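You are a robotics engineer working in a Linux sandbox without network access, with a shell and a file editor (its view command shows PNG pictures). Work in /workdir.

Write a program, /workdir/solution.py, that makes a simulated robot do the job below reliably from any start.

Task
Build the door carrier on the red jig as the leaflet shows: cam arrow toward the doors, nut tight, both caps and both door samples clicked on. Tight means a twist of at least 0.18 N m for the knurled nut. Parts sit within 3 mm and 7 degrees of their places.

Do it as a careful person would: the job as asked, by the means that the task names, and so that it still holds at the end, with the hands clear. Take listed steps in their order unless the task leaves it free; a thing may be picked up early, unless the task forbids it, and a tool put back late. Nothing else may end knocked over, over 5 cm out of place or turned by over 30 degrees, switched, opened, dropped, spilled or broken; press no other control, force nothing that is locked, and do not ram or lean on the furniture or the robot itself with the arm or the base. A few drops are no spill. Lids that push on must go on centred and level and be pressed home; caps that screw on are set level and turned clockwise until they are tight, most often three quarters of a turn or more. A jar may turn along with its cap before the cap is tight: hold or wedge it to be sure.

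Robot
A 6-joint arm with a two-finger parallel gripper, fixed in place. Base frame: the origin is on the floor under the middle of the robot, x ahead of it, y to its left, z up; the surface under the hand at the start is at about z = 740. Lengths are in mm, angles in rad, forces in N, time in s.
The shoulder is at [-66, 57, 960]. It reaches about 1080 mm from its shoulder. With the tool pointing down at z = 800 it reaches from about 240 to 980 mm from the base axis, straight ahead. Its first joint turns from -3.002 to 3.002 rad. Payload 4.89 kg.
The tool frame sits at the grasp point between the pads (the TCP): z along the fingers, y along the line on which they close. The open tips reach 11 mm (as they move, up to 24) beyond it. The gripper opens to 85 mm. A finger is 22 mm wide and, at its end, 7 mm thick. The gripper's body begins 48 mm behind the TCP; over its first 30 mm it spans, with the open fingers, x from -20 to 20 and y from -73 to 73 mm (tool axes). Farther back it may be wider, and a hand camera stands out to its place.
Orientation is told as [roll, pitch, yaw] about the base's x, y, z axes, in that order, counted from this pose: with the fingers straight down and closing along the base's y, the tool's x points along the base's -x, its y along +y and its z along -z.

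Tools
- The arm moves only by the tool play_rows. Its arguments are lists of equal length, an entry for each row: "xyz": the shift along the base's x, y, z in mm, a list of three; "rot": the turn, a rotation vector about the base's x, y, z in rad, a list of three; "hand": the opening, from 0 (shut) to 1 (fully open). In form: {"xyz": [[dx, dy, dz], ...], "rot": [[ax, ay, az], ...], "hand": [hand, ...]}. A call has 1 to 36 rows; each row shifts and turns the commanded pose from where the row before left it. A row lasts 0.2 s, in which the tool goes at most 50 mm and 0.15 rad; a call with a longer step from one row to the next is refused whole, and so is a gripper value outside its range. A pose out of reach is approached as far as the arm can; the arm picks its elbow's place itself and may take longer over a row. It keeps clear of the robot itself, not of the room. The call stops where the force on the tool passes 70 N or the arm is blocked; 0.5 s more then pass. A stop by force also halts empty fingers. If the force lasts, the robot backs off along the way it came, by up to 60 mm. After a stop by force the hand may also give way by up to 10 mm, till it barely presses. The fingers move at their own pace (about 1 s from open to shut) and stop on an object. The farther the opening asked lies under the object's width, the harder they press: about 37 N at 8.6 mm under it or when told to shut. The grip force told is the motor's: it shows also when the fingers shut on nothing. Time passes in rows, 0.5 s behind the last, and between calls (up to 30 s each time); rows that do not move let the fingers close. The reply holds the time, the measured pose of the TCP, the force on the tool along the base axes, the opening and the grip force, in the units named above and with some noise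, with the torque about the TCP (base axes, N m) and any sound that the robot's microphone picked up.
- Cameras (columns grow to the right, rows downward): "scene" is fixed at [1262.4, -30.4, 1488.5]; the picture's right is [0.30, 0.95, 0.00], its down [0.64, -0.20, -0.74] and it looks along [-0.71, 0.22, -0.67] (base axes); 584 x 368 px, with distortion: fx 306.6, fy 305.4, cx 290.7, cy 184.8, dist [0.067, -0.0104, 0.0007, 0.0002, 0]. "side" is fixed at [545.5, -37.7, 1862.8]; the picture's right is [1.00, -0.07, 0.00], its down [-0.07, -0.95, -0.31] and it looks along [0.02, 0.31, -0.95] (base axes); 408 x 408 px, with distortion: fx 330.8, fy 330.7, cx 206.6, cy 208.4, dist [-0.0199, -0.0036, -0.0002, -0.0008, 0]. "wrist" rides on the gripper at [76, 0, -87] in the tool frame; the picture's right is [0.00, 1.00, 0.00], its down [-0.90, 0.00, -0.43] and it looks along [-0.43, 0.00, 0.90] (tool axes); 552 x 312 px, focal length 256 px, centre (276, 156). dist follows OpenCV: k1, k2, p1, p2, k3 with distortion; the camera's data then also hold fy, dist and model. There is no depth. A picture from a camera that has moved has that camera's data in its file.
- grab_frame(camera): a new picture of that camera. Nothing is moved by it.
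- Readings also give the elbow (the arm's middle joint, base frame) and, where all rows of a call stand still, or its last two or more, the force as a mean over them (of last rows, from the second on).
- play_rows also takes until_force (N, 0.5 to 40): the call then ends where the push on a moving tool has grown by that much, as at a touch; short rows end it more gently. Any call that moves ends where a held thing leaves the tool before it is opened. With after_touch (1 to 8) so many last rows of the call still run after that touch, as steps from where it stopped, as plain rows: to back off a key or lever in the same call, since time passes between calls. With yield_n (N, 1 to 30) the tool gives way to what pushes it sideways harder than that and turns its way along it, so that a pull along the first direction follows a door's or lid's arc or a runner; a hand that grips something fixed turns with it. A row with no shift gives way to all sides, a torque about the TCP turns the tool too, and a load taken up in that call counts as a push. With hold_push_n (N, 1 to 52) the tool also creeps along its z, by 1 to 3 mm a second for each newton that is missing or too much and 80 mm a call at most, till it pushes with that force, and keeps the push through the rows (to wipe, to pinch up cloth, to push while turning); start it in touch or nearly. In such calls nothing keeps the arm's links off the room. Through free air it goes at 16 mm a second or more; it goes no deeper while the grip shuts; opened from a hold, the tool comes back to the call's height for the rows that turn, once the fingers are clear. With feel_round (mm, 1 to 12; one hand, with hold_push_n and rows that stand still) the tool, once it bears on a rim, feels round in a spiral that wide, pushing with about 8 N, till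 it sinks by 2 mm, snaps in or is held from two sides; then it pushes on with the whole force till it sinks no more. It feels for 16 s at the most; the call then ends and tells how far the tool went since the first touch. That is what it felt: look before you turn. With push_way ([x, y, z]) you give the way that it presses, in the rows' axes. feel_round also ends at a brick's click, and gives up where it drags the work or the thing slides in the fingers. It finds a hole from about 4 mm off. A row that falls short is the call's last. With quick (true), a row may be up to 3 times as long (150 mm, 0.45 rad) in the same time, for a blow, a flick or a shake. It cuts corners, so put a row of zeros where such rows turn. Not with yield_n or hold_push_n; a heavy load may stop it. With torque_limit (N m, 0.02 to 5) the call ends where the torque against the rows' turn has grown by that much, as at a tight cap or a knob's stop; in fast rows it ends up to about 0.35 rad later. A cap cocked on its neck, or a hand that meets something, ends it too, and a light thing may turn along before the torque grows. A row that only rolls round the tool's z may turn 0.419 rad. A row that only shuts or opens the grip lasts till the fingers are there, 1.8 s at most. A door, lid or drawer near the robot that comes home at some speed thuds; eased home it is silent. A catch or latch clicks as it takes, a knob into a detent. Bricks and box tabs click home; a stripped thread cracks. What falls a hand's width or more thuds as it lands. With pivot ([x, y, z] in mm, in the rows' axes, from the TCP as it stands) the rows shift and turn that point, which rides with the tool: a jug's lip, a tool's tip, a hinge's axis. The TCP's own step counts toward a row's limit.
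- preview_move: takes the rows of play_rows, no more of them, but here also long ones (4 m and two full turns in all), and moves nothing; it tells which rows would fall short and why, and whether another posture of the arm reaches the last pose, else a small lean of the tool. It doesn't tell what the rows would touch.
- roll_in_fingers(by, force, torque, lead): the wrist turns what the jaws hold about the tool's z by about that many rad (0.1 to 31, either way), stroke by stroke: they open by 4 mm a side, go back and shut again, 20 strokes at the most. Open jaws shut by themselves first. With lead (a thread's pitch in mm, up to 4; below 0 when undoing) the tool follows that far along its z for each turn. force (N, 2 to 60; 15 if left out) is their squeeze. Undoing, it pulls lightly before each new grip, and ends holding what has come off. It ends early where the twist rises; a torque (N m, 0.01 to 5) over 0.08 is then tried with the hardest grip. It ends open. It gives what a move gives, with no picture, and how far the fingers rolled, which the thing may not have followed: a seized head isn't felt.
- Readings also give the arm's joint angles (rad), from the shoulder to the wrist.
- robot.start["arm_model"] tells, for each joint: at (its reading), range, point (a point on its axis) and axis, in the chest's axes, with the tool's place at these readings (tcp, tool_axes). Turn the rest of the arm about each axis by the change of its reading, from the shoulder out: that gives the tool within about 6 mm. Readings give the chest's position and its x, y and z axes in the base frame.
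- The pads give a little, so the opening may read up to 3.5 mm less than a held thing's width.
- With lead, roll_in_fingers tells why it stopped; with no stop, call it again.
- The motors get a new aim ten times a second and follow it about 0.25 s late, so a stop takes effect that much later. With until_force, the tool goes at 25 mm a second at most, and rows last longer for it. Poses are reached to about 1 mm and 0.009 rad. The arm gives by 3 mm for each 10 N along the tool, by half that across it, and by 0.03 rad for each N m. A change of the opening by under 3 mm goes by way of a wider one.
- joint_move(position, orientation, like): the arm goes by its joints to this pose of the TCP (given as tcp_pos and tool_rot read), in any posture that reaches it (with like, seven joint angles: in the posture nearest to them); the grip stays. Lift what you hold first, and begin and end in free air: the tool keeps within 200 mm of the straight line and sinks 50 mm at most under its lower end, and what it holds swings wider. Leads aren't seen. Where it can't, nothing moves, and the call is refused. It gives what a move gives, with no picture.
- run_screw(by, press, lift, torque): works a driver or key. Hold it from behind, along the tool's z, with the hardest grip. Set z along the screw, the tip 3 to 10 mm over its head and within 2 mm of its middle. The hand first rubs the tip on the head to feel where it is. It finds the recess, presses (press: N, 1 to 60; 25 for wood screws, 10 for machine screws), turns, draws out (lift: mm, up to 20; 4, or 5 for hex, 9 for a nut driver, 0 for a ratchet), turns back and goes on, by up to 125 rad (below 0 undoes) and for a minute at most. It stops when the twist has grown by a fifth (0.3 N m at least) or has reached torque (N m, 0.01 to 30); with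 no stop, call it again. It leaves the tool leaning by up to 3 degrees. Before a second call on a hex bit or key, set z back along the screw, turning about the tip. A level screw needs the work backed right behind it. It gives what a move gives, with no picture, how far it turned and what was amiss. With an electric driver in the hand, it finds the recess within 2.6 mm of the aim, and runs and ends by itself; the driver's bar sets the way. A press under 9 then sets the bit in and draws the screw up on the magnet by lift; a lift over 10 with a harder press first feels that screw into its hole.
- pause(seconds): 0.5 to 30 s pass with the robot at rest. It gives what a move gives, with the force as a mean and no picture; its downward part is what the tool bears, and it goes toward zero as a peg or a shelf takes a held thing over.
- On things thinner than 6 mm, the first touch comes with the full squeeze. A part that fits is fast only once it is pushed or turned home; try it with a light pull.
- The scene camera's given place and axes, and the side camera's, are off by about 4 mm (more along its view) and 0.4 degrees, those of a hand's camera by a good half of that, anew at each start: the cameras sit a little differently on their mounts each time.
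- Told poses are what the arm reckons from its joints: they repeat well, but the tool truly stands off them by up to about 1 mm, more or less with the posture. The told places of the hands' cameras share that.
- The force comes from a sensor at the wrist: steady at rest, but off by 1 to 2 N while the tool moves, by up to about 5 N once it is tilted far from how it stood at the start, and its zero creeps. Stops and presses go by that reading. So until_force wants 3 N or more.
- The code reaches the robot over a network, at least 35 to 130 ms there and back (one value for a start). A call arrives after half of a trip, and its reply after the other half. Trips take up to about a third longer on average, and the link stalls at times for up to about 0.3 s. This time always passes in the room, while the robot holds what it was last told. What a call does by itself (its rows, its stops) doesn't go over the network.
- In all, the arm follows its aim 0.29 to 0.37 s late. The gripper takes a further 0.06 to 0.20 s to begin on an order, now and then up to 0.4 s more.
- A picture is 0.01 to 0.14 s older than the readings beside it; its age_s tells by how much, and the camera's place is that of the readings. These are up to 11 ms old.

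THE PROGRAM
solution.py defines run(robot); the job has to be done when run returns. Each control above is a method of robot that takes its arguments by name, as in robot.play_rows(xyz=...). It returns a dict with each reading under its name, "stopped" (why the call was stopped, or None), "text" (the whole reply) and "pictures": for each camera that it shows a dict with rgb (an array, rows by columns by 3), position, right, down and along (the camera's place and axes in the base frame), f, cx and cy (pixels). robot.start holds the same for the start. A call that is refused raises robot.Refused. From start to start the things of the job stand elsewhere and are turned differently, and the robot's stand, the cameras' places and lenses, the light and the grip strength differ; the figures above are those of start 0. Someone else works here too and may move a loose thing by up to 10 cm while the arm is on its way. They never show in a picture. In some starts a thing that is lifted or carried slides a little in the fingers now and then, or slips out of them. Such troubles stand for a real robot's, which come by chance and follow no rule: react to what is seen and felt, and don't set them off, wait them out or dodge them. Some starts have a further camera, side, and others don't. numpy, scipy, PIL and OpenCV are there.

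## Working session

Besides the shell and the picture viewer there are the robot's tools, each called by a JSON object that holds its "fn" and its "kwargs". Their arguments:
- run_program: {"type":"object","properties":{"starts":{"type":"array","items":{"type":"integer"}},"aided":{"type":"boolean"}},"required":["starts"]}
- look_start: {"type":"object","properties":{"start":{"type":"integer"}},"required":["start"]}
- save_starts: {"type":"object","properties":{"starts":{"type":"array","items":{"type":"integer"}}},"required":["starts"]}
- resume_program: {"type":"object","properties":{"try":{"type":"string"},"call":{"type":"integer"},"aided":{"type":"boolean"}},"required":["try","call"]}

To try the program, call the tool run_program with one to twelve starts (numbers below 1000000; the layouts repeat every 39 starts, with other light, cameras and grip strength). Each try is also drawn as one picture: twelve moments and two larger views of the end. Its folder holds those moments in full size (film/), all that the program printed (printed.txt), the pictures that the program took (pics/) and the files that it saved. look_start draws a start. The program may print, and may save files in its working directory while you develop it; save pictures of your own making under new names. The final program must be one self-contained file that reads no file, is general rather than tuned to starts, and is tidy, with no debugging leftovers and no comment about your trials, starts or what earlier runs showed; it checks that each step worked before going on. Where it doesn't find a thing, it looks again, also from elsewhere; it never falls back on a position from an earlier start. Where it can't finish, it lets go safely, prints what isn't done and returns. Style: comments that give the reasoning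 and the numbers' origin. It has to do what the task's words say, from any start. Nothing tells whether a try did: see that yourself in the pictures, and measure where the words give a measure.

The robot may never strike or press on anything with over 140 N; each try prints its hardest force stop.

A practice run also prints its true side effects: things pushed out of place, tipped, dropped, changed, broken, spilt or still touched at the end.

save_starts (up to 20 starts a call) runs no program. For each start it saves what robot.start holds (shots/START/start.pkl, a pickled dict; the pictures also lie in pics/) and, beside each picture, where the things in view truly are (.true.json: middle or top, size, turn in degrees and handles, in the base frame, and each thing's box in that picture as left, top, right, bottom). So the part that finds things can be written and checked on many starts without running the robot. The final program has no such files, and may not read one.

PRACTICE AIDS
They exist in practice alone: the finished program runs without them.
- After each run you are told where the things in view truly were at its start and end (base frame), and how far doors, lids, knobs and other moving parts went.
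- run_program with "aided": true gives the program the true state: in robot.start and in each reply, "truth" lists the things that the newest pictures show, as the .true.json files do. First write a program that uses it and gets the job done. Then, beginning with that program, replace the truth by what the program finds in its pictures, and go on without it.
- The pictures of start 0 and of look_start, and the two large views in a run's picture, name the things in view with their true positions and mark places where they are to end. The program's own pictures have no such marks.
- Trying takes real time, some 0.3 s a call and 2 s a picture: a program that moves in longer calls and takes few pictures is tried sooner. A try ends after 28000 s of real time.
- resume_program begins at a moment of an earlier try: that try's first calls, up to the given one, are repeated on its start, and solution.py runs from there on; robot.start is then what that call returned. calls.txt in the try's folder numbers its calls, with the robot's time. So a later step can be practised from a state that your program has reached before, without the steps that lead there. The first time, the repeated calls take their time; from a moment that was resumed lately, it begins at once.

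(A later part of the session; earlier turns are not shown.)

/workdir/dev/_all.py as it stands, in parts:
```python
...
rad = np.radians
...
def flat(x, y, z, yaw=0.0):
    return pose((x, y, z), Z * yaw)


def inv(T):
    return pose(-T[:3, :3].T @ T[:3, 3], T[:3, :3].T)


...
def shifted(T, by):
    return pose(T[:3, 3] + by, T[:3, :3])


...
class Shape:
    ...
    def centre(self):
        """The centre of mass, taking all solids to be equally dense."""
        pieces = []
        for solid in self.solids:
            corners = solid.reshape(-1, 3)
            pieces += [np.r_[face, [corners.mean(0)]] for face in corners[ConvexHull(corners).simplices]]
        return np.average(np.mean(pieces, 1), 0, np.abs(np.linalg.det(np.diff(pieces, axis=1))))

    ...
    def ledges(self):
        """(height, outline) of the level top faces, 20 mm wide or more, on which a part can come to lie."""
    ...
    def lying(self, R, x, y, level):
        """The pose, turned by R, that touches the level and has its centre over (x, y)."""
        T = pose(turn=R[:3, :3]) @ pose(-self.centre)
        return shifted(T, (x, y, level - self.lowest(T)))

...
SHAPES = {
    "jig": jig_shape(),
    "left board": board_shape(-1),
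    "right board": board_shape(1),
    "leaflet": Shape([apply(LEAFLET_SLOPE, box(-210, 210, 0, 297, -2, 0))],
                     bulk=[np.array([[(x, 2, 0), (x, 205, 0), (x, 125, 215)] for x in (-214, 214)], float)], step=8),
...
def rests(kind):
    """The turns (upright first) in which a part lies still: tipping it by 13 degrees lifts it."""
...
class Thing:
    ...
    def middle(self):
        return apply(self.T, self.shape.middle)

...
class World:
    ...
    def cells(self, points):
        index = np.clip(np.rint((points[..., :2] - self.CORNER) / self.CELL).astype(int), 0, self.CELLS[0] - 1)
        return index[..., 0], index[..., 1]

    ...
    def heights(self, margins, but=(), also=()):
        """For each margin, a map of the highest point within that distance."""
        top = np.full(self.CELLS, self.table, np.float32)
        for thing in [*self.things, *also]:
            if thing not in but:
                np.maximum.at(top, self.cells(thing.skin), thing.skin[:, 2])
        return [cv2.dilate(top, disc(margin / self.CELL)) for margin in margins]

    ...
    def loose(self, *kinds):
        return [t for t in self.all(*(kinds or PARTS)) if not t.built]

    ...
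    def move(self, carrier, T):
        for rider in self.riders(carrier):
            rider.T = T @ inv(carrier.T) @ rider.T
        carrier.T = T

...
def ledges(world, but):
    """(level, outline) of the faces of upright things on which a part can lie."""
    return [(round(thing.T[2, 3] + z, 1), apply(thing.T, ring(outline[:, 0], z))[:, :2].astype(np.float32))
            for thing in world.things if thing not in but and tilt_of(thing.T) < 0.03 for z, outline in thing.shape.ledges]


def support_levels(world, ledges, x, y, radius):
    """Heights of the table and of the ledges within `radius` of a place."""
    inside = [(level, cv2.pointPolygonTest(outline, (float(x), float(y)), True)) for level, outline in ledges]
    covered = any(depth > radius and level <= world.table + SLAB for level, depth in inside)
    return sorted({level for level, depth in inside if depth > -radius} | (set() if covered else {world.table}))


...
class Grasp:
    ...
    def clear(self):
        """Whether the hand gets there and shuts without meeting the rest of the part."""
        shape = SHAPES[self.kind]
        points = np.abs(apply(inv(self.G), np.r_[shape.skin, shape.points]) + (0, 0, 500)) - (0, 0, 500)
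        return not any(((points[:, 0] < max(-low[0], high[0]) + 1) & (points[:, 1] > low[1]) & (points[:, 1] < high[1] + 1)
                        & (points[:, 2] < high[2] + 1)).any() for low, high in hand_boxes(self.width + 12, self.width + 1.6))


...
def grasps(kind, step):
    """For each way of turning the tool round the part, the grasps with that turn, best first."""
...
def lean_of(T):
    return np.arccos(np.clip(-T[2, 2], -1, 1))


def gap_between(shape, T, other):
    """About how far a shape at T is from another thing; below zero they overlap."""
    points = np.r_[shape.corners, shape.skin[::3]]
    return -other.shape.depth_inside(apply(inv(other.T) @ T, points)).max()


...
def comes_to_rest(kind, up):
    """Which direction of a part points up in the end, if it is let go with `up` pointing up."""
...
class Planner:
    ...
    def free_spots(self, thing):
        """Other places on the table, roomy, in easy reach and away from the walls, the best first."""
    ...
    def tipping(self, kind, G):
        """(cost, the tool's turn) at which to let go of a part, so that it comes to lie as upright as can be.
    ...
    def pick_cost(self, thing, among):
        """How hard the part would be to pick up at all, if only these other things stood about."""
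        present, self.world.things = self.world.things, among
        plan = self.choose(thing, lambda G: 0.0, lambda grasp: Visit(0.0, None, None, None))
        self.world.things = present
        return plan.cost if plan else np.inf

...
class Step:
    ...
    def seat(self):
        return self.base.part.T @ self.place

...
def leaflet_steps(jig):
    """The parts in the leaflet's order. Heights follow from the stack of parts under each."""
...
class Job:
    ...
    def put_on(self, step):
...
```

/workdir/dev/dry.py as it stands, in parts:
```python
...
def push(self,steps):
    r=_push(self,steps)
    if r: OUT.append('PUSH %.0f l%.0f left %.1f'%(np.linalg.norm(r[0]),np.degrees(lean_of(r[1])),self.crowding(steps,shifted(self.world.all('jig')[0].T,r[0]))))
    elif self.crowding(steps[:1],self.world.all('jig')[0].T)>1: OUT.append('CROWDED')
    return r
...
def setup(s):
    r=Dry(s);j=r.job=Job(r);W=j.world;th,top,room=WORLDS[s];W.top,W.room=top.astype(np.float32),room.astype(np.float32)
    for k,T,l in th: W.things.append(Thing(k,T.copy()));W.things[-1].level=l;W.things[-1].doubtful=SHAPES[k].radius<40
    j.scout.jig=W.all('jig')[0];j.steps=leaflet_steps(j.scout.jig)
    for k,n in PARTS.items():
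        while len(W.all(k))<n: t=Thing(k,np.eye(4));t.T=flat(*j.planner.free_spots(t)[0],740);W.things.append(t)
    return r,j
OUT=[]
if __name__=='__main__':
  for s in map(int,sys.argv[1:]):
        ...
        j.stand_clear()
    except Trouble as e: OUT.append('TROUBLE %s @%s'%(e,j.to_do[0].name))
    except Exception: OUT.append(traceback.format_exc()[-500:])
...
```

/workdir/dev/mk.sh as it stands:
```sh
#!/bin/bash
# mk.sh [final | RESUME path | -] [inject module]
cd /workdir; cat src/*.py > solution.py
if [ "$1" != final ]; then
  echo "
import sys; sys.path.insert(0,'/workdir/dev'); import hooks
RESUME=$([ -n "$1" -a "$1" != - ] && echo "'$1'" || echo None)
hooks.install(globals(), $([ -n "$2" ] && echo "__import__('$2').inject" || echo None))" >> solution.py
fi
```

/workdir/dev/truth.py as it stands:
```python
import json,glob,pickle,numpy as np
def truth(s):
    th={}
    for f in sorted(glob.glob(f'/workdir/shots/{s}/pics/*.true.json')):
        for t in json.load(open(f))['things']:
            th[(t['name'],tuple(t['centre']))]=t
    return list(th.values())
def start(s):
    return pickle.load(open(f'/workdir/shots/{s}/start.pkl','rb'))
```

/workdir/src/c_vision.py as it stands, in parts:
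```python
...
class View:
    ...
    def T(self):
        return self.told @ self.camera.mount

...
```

```bash
cd /workdir; cat src/e_find.py src/f_scout.py
```

```text
# ======================================================================================
# Finding things: colour tells where to try, outlines which way round, edges the exact pose
# ======================================================================================

SLAB = 12.0  # the boards and the jig's base are no higher; what lies on them is sought along with the table


def correlate(plan, stencil):
    return cv2.matchTemplate(plan, stencil, cv2.TM_CCORR)


class Evidence:
    """Where some views show one colour, and where edges, drawn on level grids as if seen from above."""

    def __init__(self, world, views, colour, but=()):
        self.world, self.views, self.colour, self.but = world, views, colour, but
        self.open_pixels = functools.lru_cache(None)(self.open_pixels)

    def open_pixels(self, view, height):
        """Where a new thing that lies so high over the table could show, hidden by nothing known."""
        world, level = self.world, self.world.table + height
        covered = np.zeros(view.rgb.shape[:2], np.uint8)
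        for shape, T in view.screens + world.screens(*self.but):
            solids = [s for s in shape.solids if apply(T, s)[..., 2].max() > level + 3 or height == SLAB and shape.radius < 150]
            covered |= view.mask(solids + [JIG_LABEL] * (shape is SHAPES["jig"] and height == SLAB), T)
        known = (cv2.dilate(covered, disc(2)) == 0) & (view.rgb.max(2) > 0)
        if self.colour in ("grey", "dark", "wood"):  # beyond the table's edge, the room has these colours
            rows, columns = np.indices(known.shape)
            known &= world.top[world.cells(view.on_level(np.dstack([columns, rows]), level - SLAB))] > 8
        return known

    def plans(self, centre, cells, cell, height=0.0):
        """Grid points (rows along y), and five grids for each view and a thing that lies so high:
        it could show, the colour shows, the colour shows where nothing known stands, the two of the edges."""
        steps = np.arange(-cells, cells + 1) * cell
        points = centre + np.stack([*np.meshgrid(steps, steps), np.zeros((len(steps),) * 2)], -1)
        plans = []
        for view in self.views:
            known, bare = (self.open_pixels(view, h) for h in (max(SLAB, 4 * round(height / 4)), SLAB))
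            tone, pixels = view.tones[self.colour], view.project(points).astype(np.float32)
            plans.append([cv2.remap(m.astype(np.float32), pixels, None, cv2.INTER_LINEAR)
                          for m in (known, tone * known, tone * bare, *view.grain * known)])
        return points, np.array(plans)

    def blobs(self, centre, reach, radius, count):
        """The likeliest middles, best first, of patches of about that radius on the table."""
        cell = np.clip(radius / 5, 3, 8)
        points, plans = self.plans(centre, int(reach / cell), cell)
        known, coloured = plans[:, :2].sum(0)
        plan = coloured / (known + 0.3) * (self.world.top[self.world.cells(points)] > -10)
        patch = (cv2.GaussianBlur(plan, (0, 0), 0.6 * radius / cell)
                 - 0.8 * cv2.GaussianBlur(plan, (0, 0), 1.5 * radius / cell))
        peaks = (patch >= ndimage.maximum_filter(patch, int(1.4 * radius / cell) | 1)) & (patch > 0.04)
        return points[peaks][np.argsort(-patch[peaks])[:count]]

    @staticmethod
    def colour_stencils(kind, T, eye, centre, cells, cell):
        """A thing's coloured outline on a grid as seen from the eye, and a rim round it, each summing to 1."""
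        def outline(solids):
            rays = [apply(T, s.reshape(-1, 3)) - eye for s in solids]
            on_grid = [eye + r * (centre[2] - eye[2]) / np.minimum(r[:, 2:], -1) for r in rays]
            return painted((2 * cells + 1,) * 2, [(p - centre)[:, :2] / cell + cells for p in on_grid])
        solids = SHAPES[kind].solids
        inner = outline(solids) > outline(solids[1:2] if kind in ("jig", "damper") else [])  # plate and rod are grey
        rim = cv2.dilate(inner.astype(np.uint8), disc(4)) > inner
        return [(m / max(m.sum(), 1)).astype(np.float32) for m in (inner, rim)]

    @staticmethod
    def edge_stencils(shape, T, view, centre, cells, cell):
        """A shape's visible edges on a grid, as the view's grain would show them."""
        pixels, normals = view.trace(shape, T, shape.visible(T, view.eye))
        x, y = np.clip(np.rint((view.on_level(pixels, centre[2]) - centre)[:, :2] / cell) + cells, 0, 2 * cells).astype(int).T
        stencils = np.zeros((2 * cells + 1,) * 2, np.complex64)
        np.add.at(stencils, (y, x), (normals @ (1, 1j)) ** 2 / max(len(x), 1))
        return stencils.real.copy(), stencils.imag.copy()

    def match(self, kind, T):
        """Near 1 where the views show just this outline in this colour, 0 where they show none of it."""
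        return self.search(kind, [T], 0)[0][0]

    def search(self, kind, poses, reach):
        """(match, pose), best first, for some poses, each shifted level by up to `reach` to suit best.

        For small parts the edges count too: a round outline does not tell their turn, nor colour
        their place on a thing of the same colour.
        """
        shape = SHAPES[kind]
        centre = np.mean([apply(T, shape.middle) for T in poses], axis=0)
        pixel = min(np.linalg.norm(v.eye - centre) / v.f for v in self.views)
        cell = np.clip(max(shape.radius / 22, 1.2 * pixel), 0.8, 6)
        own, free, fine = int(1.5 * shape.radius / cell) + 5, int(reach / cell), reach and shape.radius < 40
        plans = self.plans(centre, own + free, cell, shape.lowest(poses[0]) - self.world.table)[1]
        shown = [(view, plan) for view, plan in zip(self.views, plans) if plan[0].mean() > 0.1]
        found = []
        for T in poses if shown else ():
            votes, lines, voters = 0, 0, 0.3
            for view, (known, coloured, astray, *grain) in shown:
                inner, rim = self.colour_stencils(kind, T, view.eye, centre, own, cell)
                votes += correlate(coloured, inner) - 0.7 * correlate(astray, rim)
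                voters += correlate(known, inner)
                if fine:
                    lines += sum(map(correlate, grain, self.edge_stencils(shape, T, view, centre, own, cell)))
            _, best, _, (x, y) = cv2.minMaxLoc(votes / voters * (np.maximum(0.25 + 1.5 * lines / voters, 0) if fine else 1))
            found.append((best, shifted(T, np.array([x - free, y - free, 0]) * cell)))
        return sorted(found, key=lambda f: -f[0]) or [(0.0, poses[0])]


def alike(kind, A, B, mm, angle):
    shape = SHAPES[kind]
    along = abs(A[:3, 2] @ B[:3, 2]) if kind in TWO_FACED else A[:3, 2] @ B[:3, 2]
    turned = np.arccos(np.clip(along, -1, 1)) if kind in ROUND else np.linalg.norm(rotvec(A @ inv(B)))
    return np.linalg.norm(apply(A, shape.centre) - apply(B, shape.centre)) < mm and turned < angle


def poses_at(kind, x, y, level, coarse=False):
    """The thing in each of its rests and at all yaws. From afar, a small part's rests all look alike."""
    shape = SHAPES[kind]
    step = 6 if shape.radius > 150 else 10 if shape.radius > 60 else 15
    return [shape.lying(flat(0, 0, 0, yaw) @ rest, x, y, level) for rest in rests(kind)[:1 if coarse and shape.radius < 40 else None]
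            for yaw in rad(np.arange(0, 1 if kind in ROUND and abs(rest[2, 2]) > 0.9 else 360, step * (1 + coarse)))]


def distinct(kind, found, count, mm=10, angle=rad(35)):
    kept = []
    for match, T in sorted(found, key=lambda f: -f[0]):
        if len(kept) < count and not any(alike(kind, T, other, mm, angle) for _, other in kept):
            kept.append((match, T))
    return kept


def find_table(world, overviews, start):
    """Set the table's outline and the cameras' casts. Returns views of the fixed cameras' first
    pictures, or None if the overviews show no table.

    In the hand camera's overviews the table is the bluest eighth. The fixed cameras learn its
    colour there and add what lies beyond the overviews, leaving out the robot's blue joints.
    """
    def table_in(views):
        points, plans = Evidence(world, views, "table").plans(np.r_[world.kinematics.foot[:2], world.table], 150, 10)
        return points, plans[:, 1].max(0) > 0.6

    def largest(patches):
        """Things may cut the table in pieces, so patches of 2 square dm count as joined across 200 mm."""
        labels, _ = ndimage.label(ndimage.binary_opening(patches))
        patches = (labels > 0) & (np.bincount(labels.ravel())[labels] >= 200)
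        labels, _ = ndimage.label(ndimage.binary_dilation(patches, disc(10)))
        return patches & (labels == 1 + np.bincount(labels[patches], minlength=2)[1:].argmax())

    seen = np.concatenate([chroma(v.rgb)[::3, ::3].reshape(-1, 2) for v in overviews])
    overviews[0].camera.learn_cast(seen[np.argsort(seen[:, 0] - seen[:, 1])[:len(seen) // 8]])
    points, table = table_in(overviews)
    near_part, fixed = points[largest(table)], []
    if len(near_part) < 2000:  # under 0.2 square metres
        return None
    joint = Shape([], bulk=[rod(125, 0, 0, -100, 100)])
    for view in [View(picture) for name, picture in start["pictures"].items() if name != "wrist"]:
        view.screens = [(joint, pose(np.add(start["chest position"], at))) for at in start["arm_model"]["point"]]
        x, y = view.project(near_part[view.sees(near_part)]).astype(int).T
        if len(x) > 300:
            view.camera.learn_cast(chroma(view.rgb)[y, x])
            fixed.append(view)
            beyond = ~np.any([v.sees(points.reshape(-1, 3)) for v in overviews], axis=0).reshape(table.shape)
            table |= table_in([view])[1] & ndimage.binary_dilation(beyond, iterations=2)
    world.set_outline(points[largest(table)])
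    return fixed


def find_large(world, views, kind, centre, reach, but=()):
    """The best fit near a centre of the jig, a board or the leaflet, which stand level on the table."""
    shape, best = SHAPES[kind], Fit(None, 0.0, 0)
    evidence = Evidence(world, views, COLOUR_OF[kind], but)
    for x, y, _ in evidence.blobs(np.r_[centre[:2], world.table + shape.middle[2] * (kind != "jig")], reach, 130, 3):
        if any(COLOUR_OF[t.kind] == COLOUR_OF[kind] and np.hypot(*(t.middle[:2] - (x, y))) < 200
               for t in world.things if t not in but):
            continue
        for match, T in distinct(kind, evidence.search(kind, poses_at(kind, x, y, world.table), 110), 3, 30, rad(15)):
            result = fit(shape, T, views, [8, 8, 0, 0, 0, 0.05], world.screens(*but))
            if match > 0.15 and result.score * result.count > best.score * best.count:
                best = result
        if best.score > 0.5:
            break
    return best.T if best.score > 0.33 else None


def board_load(side):
    """The kinds that a board has seats for, with their poses on it."""
    return [("arm", flat(-79 * side, 54.7, 44, rad(-90))), ("door", flat(60.8 * side, 94.8, 12, rad(90 * side))),
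            (f"{SIDES[side]} holder", flat(67.5 * side + 1.5, -125, 12, rad(90)))]


def identify_board(world, views, T):
    """A board's slab looks the same either way round; what stands in its seats tells them apart."""
    evidence = Evidence(world, views, "grey")
    options = [(sum(evidence.search(kind, [T @ turn @ seat], 6)[0][0] for kind, seat in board_load(side)), side, k, turn)
               for side in SIDES for k, turn in enumerate((np.eye(4), flat(0, 0, 0, np.pi)))]
    _, side, _, turn = max(options)
    return side, T @ turn


def ledges(world, but):
    """(level, outline) of the faces of upright things on which a part can lie."""
    return [(round(thing.T[2, 3] + z, 1), apply(thing.T, ring(outline[:, 0], z))[:, :2].astype(np.float32))
            for thing in world.things if thing not in but and tilt_of(thing.T) < 0.03 for z, outline in thing.shape.ledges]


def support_levels(world, ledges, x, y, radius):
    """Heights of the table and of the ledges within `radius` of a place."""
    inside = [(level, cv2.pointPolygonTest(outline, (float(x), float(y)), True)) for level, outline in ledges]
    covered = any(depth > radius and level <= world.table + SLAB for level, depth in inside)
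    return sorted({level for level, depth in inside if depth > -radius} | (set() if covered else {world.table}))


def candidates(evidence, ledges, kind, x, y, reach, coarse=False, levels=None):
    """(match, pose) of a part in each way of lying near a place, on a face that is there to bear it."""
    world, shape, found = evidence.world, SHAPES[kind], []
    for level in levels or support_levels(world, ledges, x, y, shape.radius / 2 + reach):
        found += [(match, T) for match, T in evidence.search(kind, poses_at(kind, x, y, level, coarse), reach)
                  if level in support_levels(world, ledges, *apply(T, shape.middle)[:2], shape.radius / 2)]
    return found


def tipped(world, ledges, kind, T):
    """Poses like T, but leaning on something, toward all sides."""
    shape = SHAPES[kind]
    x, y, _ = apply(T, shape.centre)
    level = min([z for z in support_levels(world, ledges, x, y, shape.radius) if z > shape.lowest(T) - 15] + [shape.lowest(T)])
    angles = (19, 38, 57) if shape.radius < 25 else (13, 26) if shape.radius < 60 else (10,)
    return [shape.lying(pose(turn=np.r_[axis, 0]) @ T, x, y, level)
            for angle in angles for axis in circle(rad(angle), n=8 if angle < 20 else 12)]


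def propped(world, thing, T):
    """Whether a part at T would have another thing to lean on."""
    points = apply(T, thing.shape.skin)
    points = points[points[:, 2] > points[:, 2].min() + 4]
    return any(t.shape.depth_inside(apply(inv(t.T), points)).max() > -3 for t in world.things if t is not thing)


def locate(world, views, thing, reach):
    """The best fit of a loose part near where it is thought to be, in whatever way it lies.

    Its .match tells how well its colour suits, its .lead by what factor it beats other ways of lying.
    """
    kind, shape, others, faces = thing.kind, thing.shape, world.screens(thing), ledges(world, [thing])
    evidence = Evidence(world, views, COLOUR_OF[kind], [thing])
    fits, size = [], max(1, shape.radius / 45)

    def attempt(T, level):
        sigma = [2 * size, 2 * size, 0, 0, 0, 0.1] if level else [1.5 * size, 1.5 * size, 2 * size, 0.12, 0.12, 0.12]
        result = fit(shape, T, views, sigma, others, pivot=shape.centre)
        result.level, result.match = level, evidence.match(kind, result.T)
        result.borne = level or propped(world, thing, result.T)
        # Edges that show speak for a pose, missing ones against it. A free fit always finds a few more.
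        result.rating = max(result.count * (result.score - 0.3), 1) * result.match * (1 if level else 0.85 if result.borne else 0.6)
        if kind == "damper":  # only its low rod tells which side is up
            rod_points = apply(result.T, np.linspace((28, 0, 4.8), (37, 0, 4.8), 8))
            result.rating *= 1 + np.mean([v.tone_at("grey", rod_points) for v in views])
        fits.append(result)
        fits.sort(key=lambda f: -f.rating)

    found = candidates(evidence, faces, kind, *apply(thing.T, shape.centre)[:2], reach * size)
    lying = [f for rest in rests(kind) for f in distinct(kind, [f for f in found if f[1][2, :3] @ rest[2, :3] > 0.99], 3, 6)]
    lying.sort(key=lambda f: -f[0])
    leaning = [f for _, T in lying[:3] + [f for f in lying[3:] if tilt_of(f[1]) < 0.1][:2]
               for f in evidence.search(kind, tipped(world, faces, kind, T), 8 * size)]
    least = 0.65 * max([match for match, _ in lying + leaning] + [0.15])
    for match, T in lying:
        if match > least:
            attempt(T, True)
    for seat_kind, T in world.seats:
        if seat_kind == kind and alike(kind, T, thing.T, 2 * reach * size, 2 * np.pi):
            attempt(T, True)
    for T in [thing.T] + [f.T for f in fits[:2]] + [T for match, T in distinct(kind, leaning, 6, 4, rad(22)) if match > least]:
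        attempt(T, False)
    for result in fits[:2]:
        attempt(result.T, result.level)
    best = next((f for f in fits if f.level and alike(kind, f.T, fits[0].T, 2.5, rad(7))), fits[0])
    best.lead = fits[0].rating / max([f.rating for f in fits if not alike(kind, f.T, best.T, 6, rad(25))] + [1e-3])
    if kind in TWO_FACED and best.T[2, 2] < 0:
        best.T = best.T @ pose(2 * shape.centre, X * np.pi)
    return best


def spot(world, views, kind, centre, fallen):
    """Rough poses, likeliest first, of loose parts of a kind that the world does not know yet.

    One that has fallen may also lie high up on the things near the centre.
    """
    shape, evidence = SHAPES[kind], Evidence(world, views, COLOUR_OF[kind])
    size, faces = np.sort(np.ptp(shape.corners, axis=0)), ledges(world, ())
    slabs = [face for face in faces if face[0] <= world.table + SLAB]
    found = []
    for x, y, _ in evidence.blobs(np.r_[centre[:2], world.table + SLAB], 900, np.sqrt(size[1] * size[2]) / 2, 6):
        if np.hypot(*(world.kinematics.foot[:2] - (x, y))) < FARTHEST:
            found += candidates(evidence, slabs, kind, x, y, 8 + size[2] / 4, coarse=True)
    for level, outline in faces if fallen else ():
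        middle, radius = cv2.minEnclosingCircle(outline)
        if level > world.table + SLAB and np.linalg.norm(middle - centre[:2]) < 300:
            found += candidates(evidence, faces, kind, *middle, radius, True, [level])
    found = [(match, fit(shape, T, views, [2, 2, 0, 0, 0, 0.15], world.screens()))
             for match, T in distinct(kind, found, 6, 0.8 * size[1:].mean(), 2 * np.pi) if match > 0.12]
    # High up, the things' own edges and colours make for likenesses, so more edges must suit there.
    return [seen.T for match, seen in sorted(found, key=lambda f: -f[0] - 0.5 * f[1].score)
            if (seen.score > 0.55 if shape.lowest(seen.T) > world.table + SLAB + 1 else match + 0.5 * seen.score > 0.33)]


def refit(world, thing, views, sigma, **how):
    """Fit a known thing anew near its pose. A round one keeps its spin, which no picture shows."""
    result = fit(thing.shape, thing.T, views, sigma, world.screens(thing), **how)
    if thing.kind in ROUND:
        result.T[:3, :3] = (pose(turn=turn_between(thing.T[:3, 2], result.T[:3, 2])) @ thing.T)[:3, :3]
    return result


class Scout:
    """Moves the hand camera about to find the things, and again when one is not where it was."""

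    def __init__(self, hand):
        self.hand, self.world = hand, hand.world
        self.jig = None
        self.views = []  # wide views that still hold true
        self.refuted = []  # (kind, place) of likenesses that a close look did not bear out

    def survey(self):
        """Find the table, the jig, the leaflet and the boards, and the parts in the boards' seats."""
        world, start = self.world, self.hand.robot.start
        red = Evidence(world, [View(p) for p in start["pictures"].values()], "red").blobs(Z * world.table, 1100, 130, 1)
        for centre in [*red, *[apply(flat(0, 0, world.table, rad(a)), 650 * X) for a in (0, 70, -70, 130, -130)]]:
            self.views = self.overviews(centre)
            fixed = find_table(world, self.views, start)
            T = None if fixed is None else find_large(world, self.views, "jig", centre, 700)
            if T is not None:
                break
        else:
            raise Trouble("the jig is nowhere to be seen")
        self.jig = Thing("jig", T)
        world.things.append(self.jig)
        leaflet = Thing("leaflet", self.find_large("leaflet", self.jig.middle, 600, also=fixed))
        world.things.append(leaflet)
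        self.calibrate()
        for _ in BOARDS:
            side, T = identify_board(world, self.views, self.find_large("right board", self.jig.middle, 600))
            world.things += [Thing(f"{SIDES[side]} board", T)] + [Thing(kind, T @ seat) for kind, seat in board_load(side)]
        for board in world.all(*BOARDS):
            heading = np.arctan2(*(self.jig.middle - board.middle)[1::-1])
            views = self.views[:3] + self.look(board.middle, 340, rad(20), heading, board)
            world.move(board, refit(world, board, views, [2, 2, 0, 0, 0, 0.01]).T)
            for part in world.riders(board):
                seen = refit(world, part, views, [2, 2, 0, 0, 0, 0.03])
                part.T, part.doubtful = seen.T, seen.score < 0.3
        leaflet.T = refit(world, leaflet, self.views, [6, 6, 0, 0, 0, 0.02]).T

    def overviews(self, centre):
        """Three pictures from 390 mm up, above the leaflet's top, that take in 1.2 m of table."""
        foot, views = self.world.kinematics.foot, []
        out, bearing = np.linalg.norm((centre - foot)[:2]), np.arctan2(*(centre - foot)[1::-1])
        for side in (-1, 0, 1)[::1 if np.cross(centre - foot, self.hand.T[:3, 3] - foot)[2] < 0 else -1]:
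            turned = flat(*foot[:2], self.world.table + 390, bearing + side * np.arctan(350 / out))
            self.hand.go(turned @ pose(X * np.clip(np.hypot(out, 300 * side) - 170, 380, 800), DOWN), FULL_OPENING)
            views.append(self.hand.picture())
        return views

    def look(self, *how):
        """Add a wide view. Returns it in a list, which is empty if there was no pose to take it from."""
        taken = [view for view in [self.hand.look_at(*how)] if view]
        self.views += taken
        return taken

    def calibrate(self):
        """Correct the hand camera's mount on the jig, seen from four sides."""
        jig, camera = self.jig, self.hand.camera
        for _ in range(3):
            bearing, views = np.arctan2(jig.T[1, 3], jig.T[0, 3]), []
            for heading, distance in ((-135, 230), (-45, 170), (45, 230), (135, 170)):
                views += self.look(apply(jig.T, (0, -20, 100)), distance, rad(25), bearing + rad(heading), jig)
                if views and refit(self.world, jig, views[-1:], [4, 4, 3, 0, 0, 0.01]).score < 0.42:
                    break
            else:
                T = calibrate(jig.shape, jig.T, views)
                if min(fit(jig.shape, T, [v], [1, 1, 1, 0, 0, 0]).score for v in views) > 0.45:
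                    jig.T = T
                    return
            camera.mount = np.eye(4)
            self.views = self.overviews(jig.middle)
            self.refind(jig)
        raise Trouble("the jig does not look as it should")

    def scan(self, centre, distance, count):
        """Yield the views at hand, then one new view after another of what is least seen near the centre."""
        world, steps = self.world, np.arange(-800, 801, 25.0)
        points = np.r_[centre[:2], world.table + 18] + np.stack([*np.meshgrid(steps, steps), np.zeros((len(steps),) * 2)], -1)
        useful = (world.top[world.cells(points)] > 0) & (np.linalg.norm((points - world.kinematics.foot)[..., :2], axis=2) < FARTHEST)
        unseen = useful * (np.exp(-np.linalg.norm((points - centre)[..., :2], axis=2) / 150) + 0.01)
        views = list(self.views)
        for _ in range(count):
            if views:
                yield views
            for view in views:
                near = useful & (np.linalg.norm(points - view.eye, axis=2) < 1.5 * distance)
                unseen[near] *= 1 - 0.3 * view.sees(points[near]) - 0.6 * view.sees(points[near], world.screens())
            target = points[np.unravel_index(ndimage.gaussian_filter(unseen, 2.5).argmax(), unseen.shape)]
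            near = np.linalg.norm(points - target, axis=2) < 0.4 * distance

            def gain(way):
                eye = apply(self.hand.stance(target, way[1], way[0], distance), HAND_CAMERA[:3, 3])
                hidden_there = np.any([shape.hides(T, eye, points[near]) for shape, T in world.screens()], axis=0)
                return (unseen[near] @ ~hidden_there) * (1 - 0.1 * way[0])
            tilt, heading = max(itertools.product(rad([12, 38, 50]), rad(np.arange(0, 360, 45))), key=gain)
            views = self.look(target, distance, tilt, heading)
            unseen[near] *= 0.7
        if views:
            yield views

    def find_large(self, kind, centre, reach, but=(), also=()):
        for _ in self.scan(centre, 480, 5):
            T = find_large(self.world, [*self.views, *also], kind, centre, reach, but)
            if T is not None:
                return T
        raise Trouble(f"the {kind} is nowhere to be seen")

    def refind(self, thing):
        """Measure the jig or a board anew, which may have been moved. Returns whether it was."""
        world, before = self.world, thing.T
        self.look(thing.middle, 350, rad(12), None, thing)
        T = self.find_large(thing.kind, thing.middle, 250, [thing, *world.riders(thing), self.hand.held])
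        if thing.kind in BOARDS and T[:3, 0] @ before[:3, 0] < 0:
            T = T @ flat(0, 0, 0, np.pi)
        options = []
        for T in (before, T):
            world.move(thing, T)
            options.append(refit(world, thing, self.views, [2, 2, 0, 0, 0, 0.015]))
        world.move(thing, max(options, key=lambda f: f.score).T)
        return np.abs(apply(thing.T, thing.shape.corners) - apply(before, thing.shape.corners)).max() > 4

    def refresh(self, place):
        """Forget the old views, and measure the jig and the boards near a place anew."""
        self.views, self.refuted = [], []
        near = [t for t in self.world.all("jig", *BOARDS) if np.linalg.norm((t.middle - place)[:2]) < t.shape.radius + 80]
        return any([self.refind(thing) for thing in sorted(near, key=lambda t: np.linalg.norm(t.middle - place))])

    def inspect(self, thing):
        """Measure a loose part from close by, from more sides while in doubt.

        Returns the margin by which the pictures bear it out; below zero they do not.
        """
        views, found = [], None
        for distance, tilt in ((170, 25), (150, 38), (150, 50), (170, 50)):
            # The later views face what tells the ways of lying apart: a round part's end, another's flank.
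            telling = thing.T[:3, 2] if thing.kind in ROUND else np.cross(Z, thing.T[:3, 0])
            heading = np.arctan2(telling[1], telling[0]) + np.pi * len(views) if len(views) > 1 else None
            view = self.hand.look_at(thing.middle, distance * max(1, thing.shape.radius / 65), rad(tilt), heading, thing, views)
            if view is None:
                break
            views.append(view)
            found = locate(self.world, views, thing, 14 if found else 26)
            if found.match < 0.17 and found.score < 0.65:  # a glint takes the colour away, but not the edges
                return -1.0
            thing.T, thing.level = found.T, found.level
            if len(views) > 1 and (found.lead > 1.4 or found.score < 0.35):
                break
        if not found:
            return -1.0
        # Shadows and print can pass for a part in one picture, but not from two sides. On the jig
        # the colour proves little, as the parts there share it.
        high = thing.shape.lowest(thing.T) > self.world.table + 50
        least = 0.6 if len(views) < 2 or not found.borne else 0.55 if high else 0.35
        margin = found.score - max(least, min(1.02 - found.match, 0.72))
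        thing.doubtful = margin < 0
        return margin

    def find_part(self, kind, centre, fallen):
        """Find one more loose part of a kind, searching outward from a centre.

        If the whole table shows nothing better, one that only just fell short will do: it is
        looked at once more before it is gripped.
        """
        margins = {}
        for count, views in enumerate(self.scan(centre, 300, 18)):
            for T in spot(self.world, views, kind, centre, fallen):
                thing = Thing(kind, T)
                if sum(k == kind and np.linalg.norm(place - thing.middle) < 20 for k, place in self.refuted) > count // 6:
                    continue  # as the search drags on, a place gets a second and a third look
                self.refuted.append((kind, thing.middle))
                self.world.things.append(thing)
                thing.doubtful, thing.stray = True, fallen
                margins[thing] = self.inspect(thing)
                if not thing.doubtful:
                    return
                self.world.things.remove(thing)
        if max(margins.values(), default=-1) < -0.1:
            raise Trouble(f"a {kind} is nowhere to be seen")
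        self.world.things.append(max(margins, key=margins.get))

    def find_parts(self, centre, fallen=False):
        """Measure the doubtful parts again and find those that are missing."""
        for thing in self.world.loose():
            if thing.doubtful and self.inspect(thing) < 0:
                self.world.things.remove(thing)
        for kind, count in PARTS.items():
            for _ in range(count - len(self.world.all(kind))):
                self.find_part(kind, centre, fallen)
```

```bash
cd /workdir/dev; export OMP_NUM_THREADS=1 OPENBLAS_NUM_THREADS=1; ./mk.sh; cat > /tmp/r.py <<'E'
from restall import *
for kind in ('arm','door','damper'):
    sh=SHAPES[kind];print(kind,sh.centre.round(1),round(sh.radius))
    for R in rests(kind):
        up=R[2,:3]; print('  ',up.round(2),'h',round(((sh.centre-sh.corners)@up).max(),1), comes_to_rest(kind,tuple(up.round(3))).round(2))
r,j=setup(0)
for kind in ('arm','door'):
  for ri,R in enumerate(rests(kind)):
    out=[]
    for g in grasps(kind,15):
        A=R@g[0].G
        if lean_of(A)<rad(64):
            c,tool=j.planner.tipping(kind,g[0].G)
            if c is not None:
                up=(g[0].G@inv(tool))[:3,2]
                out.append((round(c+2.2*lean_of(A)**2,1),round(np.degrees(lean_of(A))),round(np.degrees(lean_of(tool))),g[0].width,comes_to_rest(kind,tuple(up.round(3))).round(1).tolist()))
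    print(kind,R[2,:3].round(1),sorted(out)[:8:2])
E
PYTHONPATH=. python3 /tmp/r.py
```

```text
Traceback (most recent call last):
  File "/tmp/r.py", line 1, in <module>
    from restall import *
  File "/workdir/dev/restall.py", line 2, in <module>
    from dry import *
  File "/workdir/dev/dry.py", line 2, in <module>
    import lib
  File "/workdir/dev/lib.py", line 4, in <module>
    exec(compile(source(),'/workdir/dev/_all.py','exec'),globals())
    ~~~~^^^^^^^^^^^^^^^^^^^^^^^^^^^^^^^^^^^^^^^^^^^^^^^^^^^^^^^^^^^
  File "/workdir/dev/_all.py", line 6, in <module>
    import cv2
ModuleNotFoundError: No module named 'cv2'
```

```bash
cd /workdir/dev; cat see.py | head -40; cat calls.py; grep -l "door slipped" ../runs/02[12]*/printed.txt; ls ../runs/022_start104; cat dbg.py
```

```text
"""see.py RUN CKPT call,call,.. [k] [w h]: overlays of the refits made at these calls -> v/see.png"""
import sys,lib,hooks,replay,cv2,numpy as np
run,ck,calls=sys.argv[1],int(sys.argv[2]),list(map(int,sys.argv[3].split(',')))
k=float(sys.argv[4]) if len(sys.argv)>4 else 3;size=tuple(map(int,sys.argv[5:7])) or (460,400);ims=[]
f=lib.refit
def refit(W,t,v,s,**kw):
    r=f(W,t,v,s,**kw)
    if hooks.S.robot.n in calls:
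        if not ims or ims[-1][0]!=hooks.S.robot.n: ims.append((hooks.S.robot.n,lib.overlay(v[-1],[],k,size,at=lib.apply(r.T,t.shape.middle),text=str(hooks.S.robot.n))))
        ims.append((hooks.S.robot.n,lib.overlay(v[-1],[(t.shape,r.T)],k,size,text='%d %s %.2f'%(hooks.S.robot.n,t.kind,r.score))))
    return r
lib.refit=refit
fl=lib.locate
def locate(W,v,t,*a,**kw):
    r=fl(W,v,t,*a,**kw);kind=t.kind
    if hooks.S.robot.n in calls:
        at=lib.apply(r.T,lib.SHAPES[kind].middle) if r else (x,y,750)
        ims.append((hooks.S.robot.n,lib.overlay(v[-1],[],k,size,at=at,text=str(hooks.S.robot.n))))
        if r: ims.append((hooks.S.robot.n,lib.overlay(v[-1],[(lib.SHAPES[kind],r.T)],k,size,text='%s %.2f m%.2f'%(kind,r.score,r.match))))
    return r
lib.locate=locate
replay.replay(run,ck,max(calls))
cv2.imwrite('/workdir/v/see.png',lib.grid([i for _,i in ims],max(1,1850//size[0])))
"""calls.py RUN first last: the recorded calls"""
import pickle,sys,numpy as np,glob
run=sorted(glob.glob('/workdir/runs/'+sys.argv[1]+'*'))[0];a,b=map(int,sys.argv[2:4])
f=open(run+'/rec.pkl','rb');n=0
while n<=b:
    try: name,k,r=pickle.load(f)
    except EOFError: break
    if n>=a:
        if name=='grab_frame': print(n,name)
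        else:
            kk={x:v for x,v in k.items() if x not in('xyz','rot','hand')}
            if 'xyz' in k: kk.update(rows=len(k['xyz']),sum=np.sum(k['xyz'],0).round(1).tolist(),hand=round(k['hand'][-1]*85,1))
            print(n,name,kk,'t',r.get('time'),r['tcp_pos'],r['tool_rot'],'F',r['contact_force'],'M',r['moment'],'o',r['opening'],r.get('heard') or '',(r['stopped'] or '')[:90])
            if len(sys.argv)>4: print('     ',r['text'][:int(sys.argv[4])])
    n+=1
../runs/021_start101/printed.txt
../runs/021_start102/printed.txt
calls.txt
ck
film
film.png
log.txt
pics
printed.txt
rec.pkl
solution.py
import sys,lib,replay,io,contextlib,hooks
from lib import *
def state(run,ck,last):
    with contextlib.redirect_stdout(io.StringIO()): return replay.replay(run,ck,last)
```

```bash
cd /workdir; for r in 021_start101 021_start102; do grep -n -i "door" runs/$r/log.txt | grep -v "^.*refit" | head -30 | cut -c1-170; echo; done; ls runs/021_start101/pics | tail -5
```

```text
382:474 1256/213 ===== right door
383:474 1256/214 PICK door cost 0.40 lean [0.0 0.0] w 17.80 [47.0 -8.9 102.3] open 30.80 to fetch [494.8 332.5 866.6]
388:483 1274/215 DROP right door row 22 of 33 [558.9 294.6 1007.7]
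390:484 1281/215 >> right door: the door slipped out of the fingers
398:490 1292/224   locate door 1 0.20 0.32 lead 1.07 level 2 tilt 58.88 [637.8 374.0 865.9] truth[-274.5 531.9 -83.4] t90
399:492 1301/235   locate door 2 0.21 0.42 lead 1.11 level 2 tilt 90.00 [565.9 444.6 906.7] truth[-238.0 493.9 -99.4] t90
400:492 1301/238   spot door 2
401:494 1317/239   spot door 1
402:496 1321/241   spot door 1
403:498 1328/243   spot door 1
404:500 1336/244   spot door 1
405:502 1340/244   spot door 1
406:504 1345/246   spot door 1
407:506 1350/246   spot door 1
408:508 1354/247   spot door 1
409:510 1359/248   spot door 1
410:512 1362/248   spot door 1
411:514 1365/248   spot door 1
412:516 1370/250   spot door 1
413:518 1375/251   spot door 1
414:520 1378/251   spot door 1
415:522 1382/253   spot door 1
416:524 1387/254   spot door 1
417:526 1392/254   spot door 1
418:528 1400/255   spot door 1
419:528 1400/255 >> right door: a door is nowhere to be seen
424:530 1402/256   spot door 1
425:532 1406/257   spot door 1
426:534 1414/258   spot door 1
427:536 1420/258   spot door 1

359:469 1280/222 ===== right door
360:469 1280/223 PICK door cost 1.23 lean [15.0 15.0] w 17.80 [-50.7 -8.9 101.8] open 30.80 to fetch [633.6 359.7 865.6]
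365:478 1298/224 DROP right door row 16 of 36 [695.6 75.6 909.7]
367:479 1305/224 >> right door: the door slipped out of the fingers
372:484 1312/225   locate door 1 0.24 -0.00 lead -0.03 level 0 tilt 17.93 [675.4 69.3 761.9] truth[-210.6 705.9 -8.2] t90
373:484 1312/226   spot door 1 [737.0 293.0 871.0]
374:486 1317/231   locate door 1 0.40 0.43 lead 9.00 level 1 tilt 172.75 [720.5 323.6 969.1] truth[-264.7 451.5 -117.1] t90
375:488 1324/239   locate door 2 0.13 0.44 lead 1.04 level 2 tilt 180.00 [700.7 328.5 965.2] truth[-253.4 445.2 -113.3] t90
376:490 1336/241   spot door 1
377:492 1339/242   spot door 1
378:494 1343/243   spot door 1
379:496 1350/245   spot door 1
380:498 1356/245   spot door 1
381:500 1362/246   spot door 1
382:502 1365/246   spot door 1
383:504 1373/246   spot door 1
384:506 1377/248   spot door 1
385:508 1380/250   spot door 1
386:510 1387/250   spot door 1
387:512 1391/251   spot door 1
388:514 1395/253   spot door 1
389:516 1399/254   spot door 1
390:518 1405/254   spot door 1
391:520 1410/255   spot door 1
392:522 1416/255   spot door 1
393:524 1421/257   spot door 1
394:524 1421/257 >> right door: a door is nowhere to be seen
399:527 1426/259   spot door 1
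400:529 1430/260   spot door 1
401:531 1434/262   spot door 1

696_wrist.png
698_wrist.json
698_wrist.png
700_wrist.json
700_wrist.png
```

```bash
cd /workdir; ls runs/020_start22/pics/*wrist.png | tail -12; python3 - <<'E'
import cv2,glob,numpy as np
f=sorted(glob.glob('/workdir/runs/020_start22/pics/*wrist.png'))[-10:]
ims=[cv2.imread(x) for x in f[:9]]
cv2.imwrite('/workdir/v/a.png',np.vstack([np.hstack(ims[i:i+3]) for i in (0,3,6)]))
E
```

```text
runs/020_start22/pics/326_wrist.png
runs/020_start22/pics/331_wrist.png
runs/020_start22/pics/336_wrist.png
runs/020_start22/pics/343_wrist.png
runs/020_start22/pics/346_wrist.png
runs/020_start22/pics/351_wrist.png
runs/020_start22/pics/355_wrist.png
runs/020_start22/pics/364_wrist.png
runs/020_start22/pics/367_wrist.png
runs/020_start22/pics/371_wrist.png
runs/020_start22/pics/375_wrist.png
runs/020_start22/pics/382_wrist.png
```

View /workdir/v/a.png

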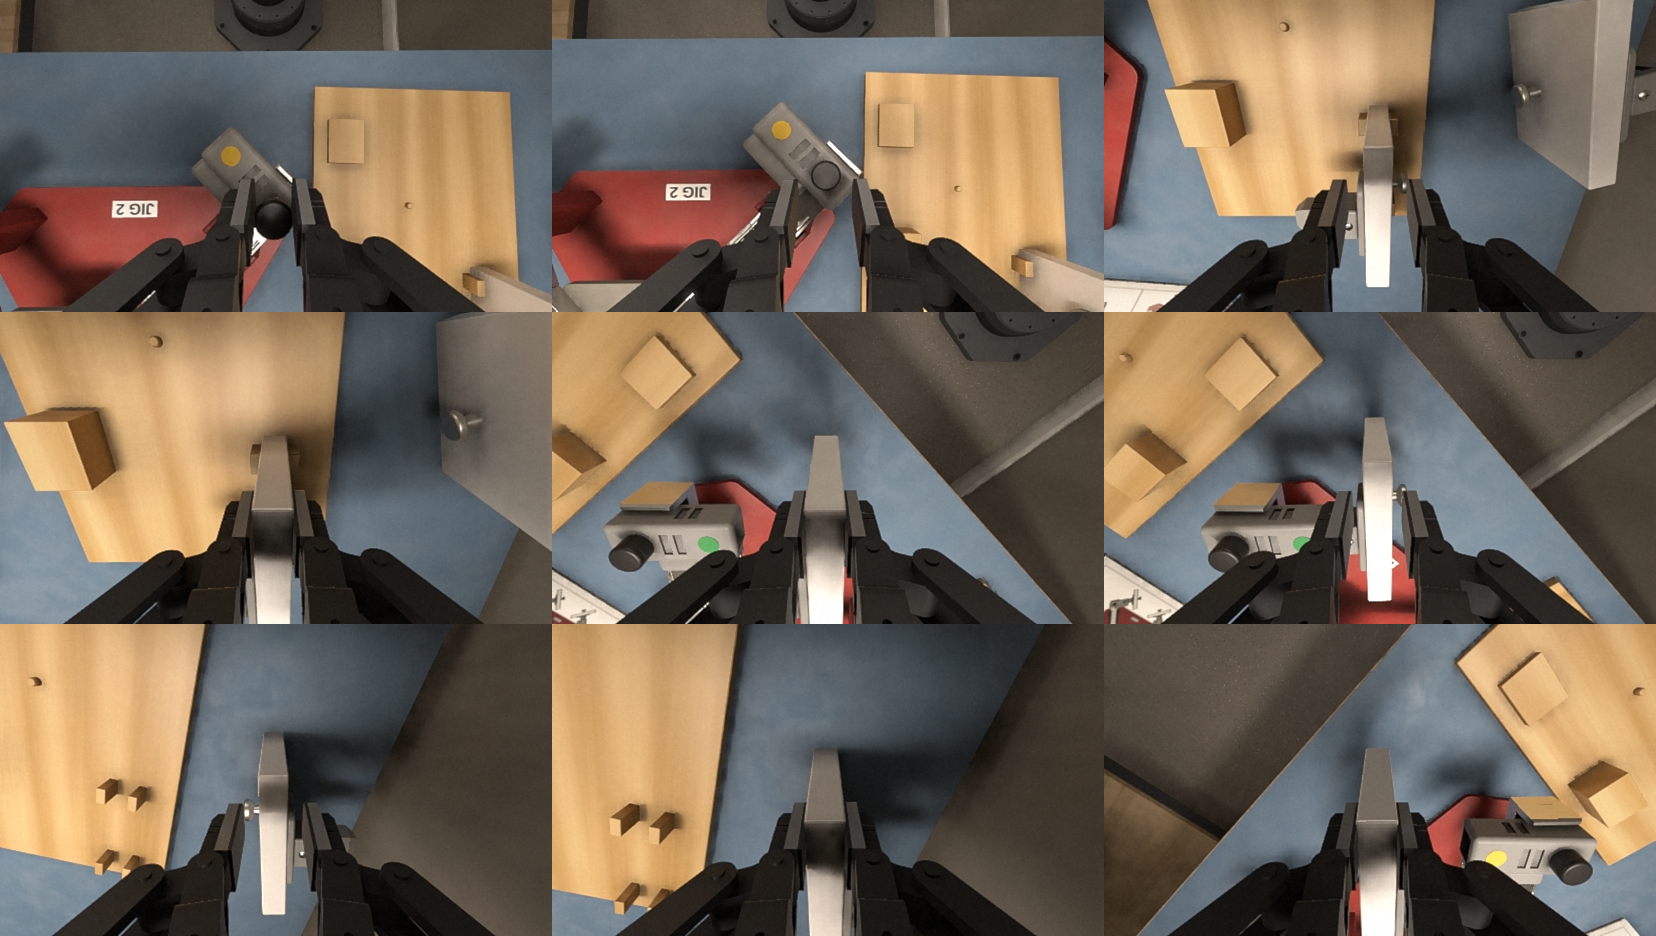

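```bash
cd /workdir/dev; export OMP_NUM_THREADS=1 OPENBLAS_NUM_THREADS=1; cat > rest2.py <<'E'
"""rest2.py k ri,ri layouts: one rest, anywhere along the way from the part's place to its seat"""
from dry import *
def case(s,k,ri,rng):
    r,j=setup(s);W=j.world
    for t in W.things: t.doubtful=False
    sh=j.planner.push(j.steps[-1:])
    if sh: W.move(j.scout.jig,shifted(j.scout.jig.T,sh[0]))
    for st in j.steps[:k]:
        t=min(W.loose(st.kind),key=lambda t:np.linalg.norm(t.middle-st.seat()[:3,3]));t.T=st.seat();t.built=True;st.part=t
    st=j.steps[k];t=W.loose(st.kind)[0];a,b=t.middle,st.seat()[:3,3]
    for o in W.loose(st.kind)[1:]: o.built=True
    for _ in range(500):
        x,y=(a+(b-a)*rng.random())[:2]+rng.normal(0,50,2)
        z=max(support_levels(W,[l for l in ledges(W,[t]) if l[0]<753],x,y,5))
        t.T=t.shape.lying(flat(0,0,0,rng.random()*7)@rests(t.kind)[ri],x,y,z);t.level=True
        if W.top[W.cells(np.array([x,y]))]>50 and min(gap_between(t.shape,shifted(t.T,Z),o) for o in W.things if o is not t)>0: break
    W.reserved=[Thing(s.kind,j.scout.jig.T@s.on_jig) for s in j.to_do]
    return r,j,st,t
if __name__=='__main__':
  k=int(sys.argv[1]);kind=leaflet_steps(None)[k].kind
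  for ri in eval('['+sys.argv[2]+']'):
    for s in eval(sys.argv[3]):
        rng=np.random.default_rng(s);OUT.clear();t0=time.time();r,j,st,t=case(s,k,ri,rng)
        try: j.put_on(st)
        except Trouble as e: OUT.append('TROUBLE %s'%str(e)[:20])
        print(s,kind,rests(kind)[ri][2,:3].round(1),'; '.join(o.replace(kind+' ','').replace('>table ','>') for o in OUT[:8]),OUT[-1] if len(OUT)>8 else '',r.worst or '','| cpu%d'%(time.time()-t0),flush=True)
E
(timeout 560 python3 rest2.py 12 2,1 "range(1,9)" > /tmp/a.txt 2>&1 &  timeout 560 python3 rest2.py 12 6,4 "range(1,9)" > /tmp/b.txt 2>&1; wait); cat /tmp/a.txt /tmp/b.txt
```

```text
1 door [ 0.  -0.9  0.5] TROUBLE no grip takes the do   | cpu3
2 door [ 0.  -0.9  0.5] 6.2 l63/30   | cpu1
3 door [ 0.  -0.9  0.5] 3.3 l59/0   | cpu2
4 door [ 0.  -0.9  0.5] PUSH 15 l0 left 0.0; 2.8 l59/0   | cpu2
5 door [ 0.  -0.9  0.5] PUSH 45 l0 left 0.0; 3.3 l29/30; >t0   | cpu5
6 door [ 0.  -0.9  0.5] 3.1 l60/15  {'line_updoor': np.float64(-3.8)} | cpu1
7 door [ 0.  -0.9  0.5] 3.6 l60/15   | cpu2
8 door [ 0.  -0.9  0.5] 3.5 l60/15  {'line_updoor': np.float64(-6.1)} | cpu1
1 door [ 0.   0.9 -0.4] TROUBLE no grip takes the do   | cpu1
2 door [ 0.   0.9 -0.4] 10.1 l23/0; >t90; 4.4 l45/45; >t0   | cpu4
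3 door [ 0.   0.9 -0.4] 10.1 l8/15; >t90; 4.5 l45/45; >t0   | cpu5
4 door [ 0.   0.9 -0.4] PUSH 15 l0 left 0.0; 15.9 l37/52; >t92; 9.7 l2/0; >t90; 4.7 l45/45; >t0   | cpu7
5 door [ 0.   0.9 -0.4] PUSH 45 l0 left 0.0; 10.1 l23/0; >t90; 4.4 l45/45; >t0   | cpu6
6 door [ 0.   0.9 -0.4] 14.9 l22/37; >t92; 13.0 l13/15; >t90; 10.4 l15/15; >t90; 4.4 l45/45; >t0 TROUBLE no grip takes the do {'lay_downdoor': np.float64(-2.9)} | cpu7
7 door [ 0.   0.9 -0.4] 15.7 l22/37; >t92; TROUBLE no grip takes the do  {'lay_downdoor': np.float64(-4.2)} | cpu3
8 door [ 0.   0.9 -0.4] TROUBLE no grip takes the do   | cpu6
1 door [0. 1. 0.] 4.5 l45/45; >t0  {'lay_downdoor': np.float64(-1.0)} | cpu5
2 door [0. 1. 0.] 4.4 l45/45; >t0   | cpu3
3 door [0. 1. 0.] 4.5 l45/45; >t0   | cpu3
4 door [0. 1. 0.] PUSH 15 l0 left 0.0; 11.2 l30/23; >t92; 4.5 l47/45; >t0   | cpu5
5 door [0. 1. 0.] PUSH 45 l0 left 0.0; 4.3 l45/45; >t0   | cpu5
6 door [0. 1. 0.] 10.3 l15/15; >t90; 4.5 l45/45; >t0; 1.7 l0/0; >t0  {'lay_downdoor': np.float64(-4.2)} | cpu7
7 door [0. 1. 0.] TROUBLE no grip takes the do   | cpu2
8 door [0. 1. 0.] 4.5 l45/45; >t0  {'lay_downdoor': np.float64(-2.7)} | cpu3
1 door [ 0.7 -0.7  0. ] TROUBLE no grip takes the do   | cpu2
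2 door [ 0.7 -0.7  0. ] 6.2 l61/45   | cpu2
3 door [ 0.7 -0.7  0. ] 6.0 l61/45   | cpu3
4 door [ 0.7 -0.7  0. ] PUSH 15 l0 left 0.0; 4.9 l49/52; >t1   | cpu5
5 door [ 0.7 -0.7  0. ] PUSH 45 l0 left 0.0; 4.0 l54/45; >t1   | cpu6
6 door [ 0.7 -0.7  0. ] 7.9 l47/52; >t0   | cpu7
7 door [ 0.7 -0.7  0. ] TROUBLE no grip takes the do   | cpu0
8 door [ 0.7 -0.7  0. ] 5.5 l61/45   | cpu2
```

```bash
cd /workdir/dev; export OMP_NUM_THREADS=1 OPENBLAS_NUM_THREADS=1; cat > r_.py <<'E'
from rest2 import *
def topview(W,t,size=420):
    h=W.heights([0])[0];c=W.cells(t.middle);k=70
    im=np.clip((h-740)*1.5+60*(h>741)+30*(W.top>0),0,255).astype(np.uint8);im=cv2.cvtColor(im,cv2.COLOR_GRAY2BGR)
    im[W.cells(t.skin)]=(0,0,255)
    return cv2.resize(im[c[0]-k:c[0]+k,c[1]-k:c[1]+k][::-1,::-1],(size,size),interpolation=0)
ims=[]
for s,ri in ((1,1),(8,1),(7,1),(7,6)):
    r,j,st,t=case(s,12,ri,np.random.default_rng(s));W=j.world
    print(s,t.middle.round(),np.linalg.norm((t.middle-j.hand.kinematics.foot)[:2]).round(),'pick',j.planner.pick_cost(t,W.things),'spots',np.array(j.planner.free_spots(t)).tolist())
    ims.append(topview(W,t))
cv2.imwrite('/workdir/v/a.png',np.hstack(ims))
E
python3 r_.py
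```

```text
1 [572. 478. 793.] 700.0 pick inf spots [[920.0, 475.0], [495.0, 900.0], [1010.0, 465.0], [480.0, 990.0], [1020.0, 375.0]]
8 [470. 253. 783.] 482.0 pick inf spots [[870.0, 370.0], [445.0, 815.0], [960.0, 355.0], [440.0, 905.0], [300.0, 885.0]]
7 [674. 384. 793.] 724.0 pick 2.796922930513793 spots [[715.0, 785.0], [720.0, 875.0], [630.0, 880.0], [640.0, 970.0], [550.0, 955.0]]
7 [604. 402. 783.] 676.0 pick 1.5302546366328413 spots [[715.0, 785.0], [720.0, 875.0], [630.0, 880.0], [640.0, 970.0], [550.0, 955.0]]
```

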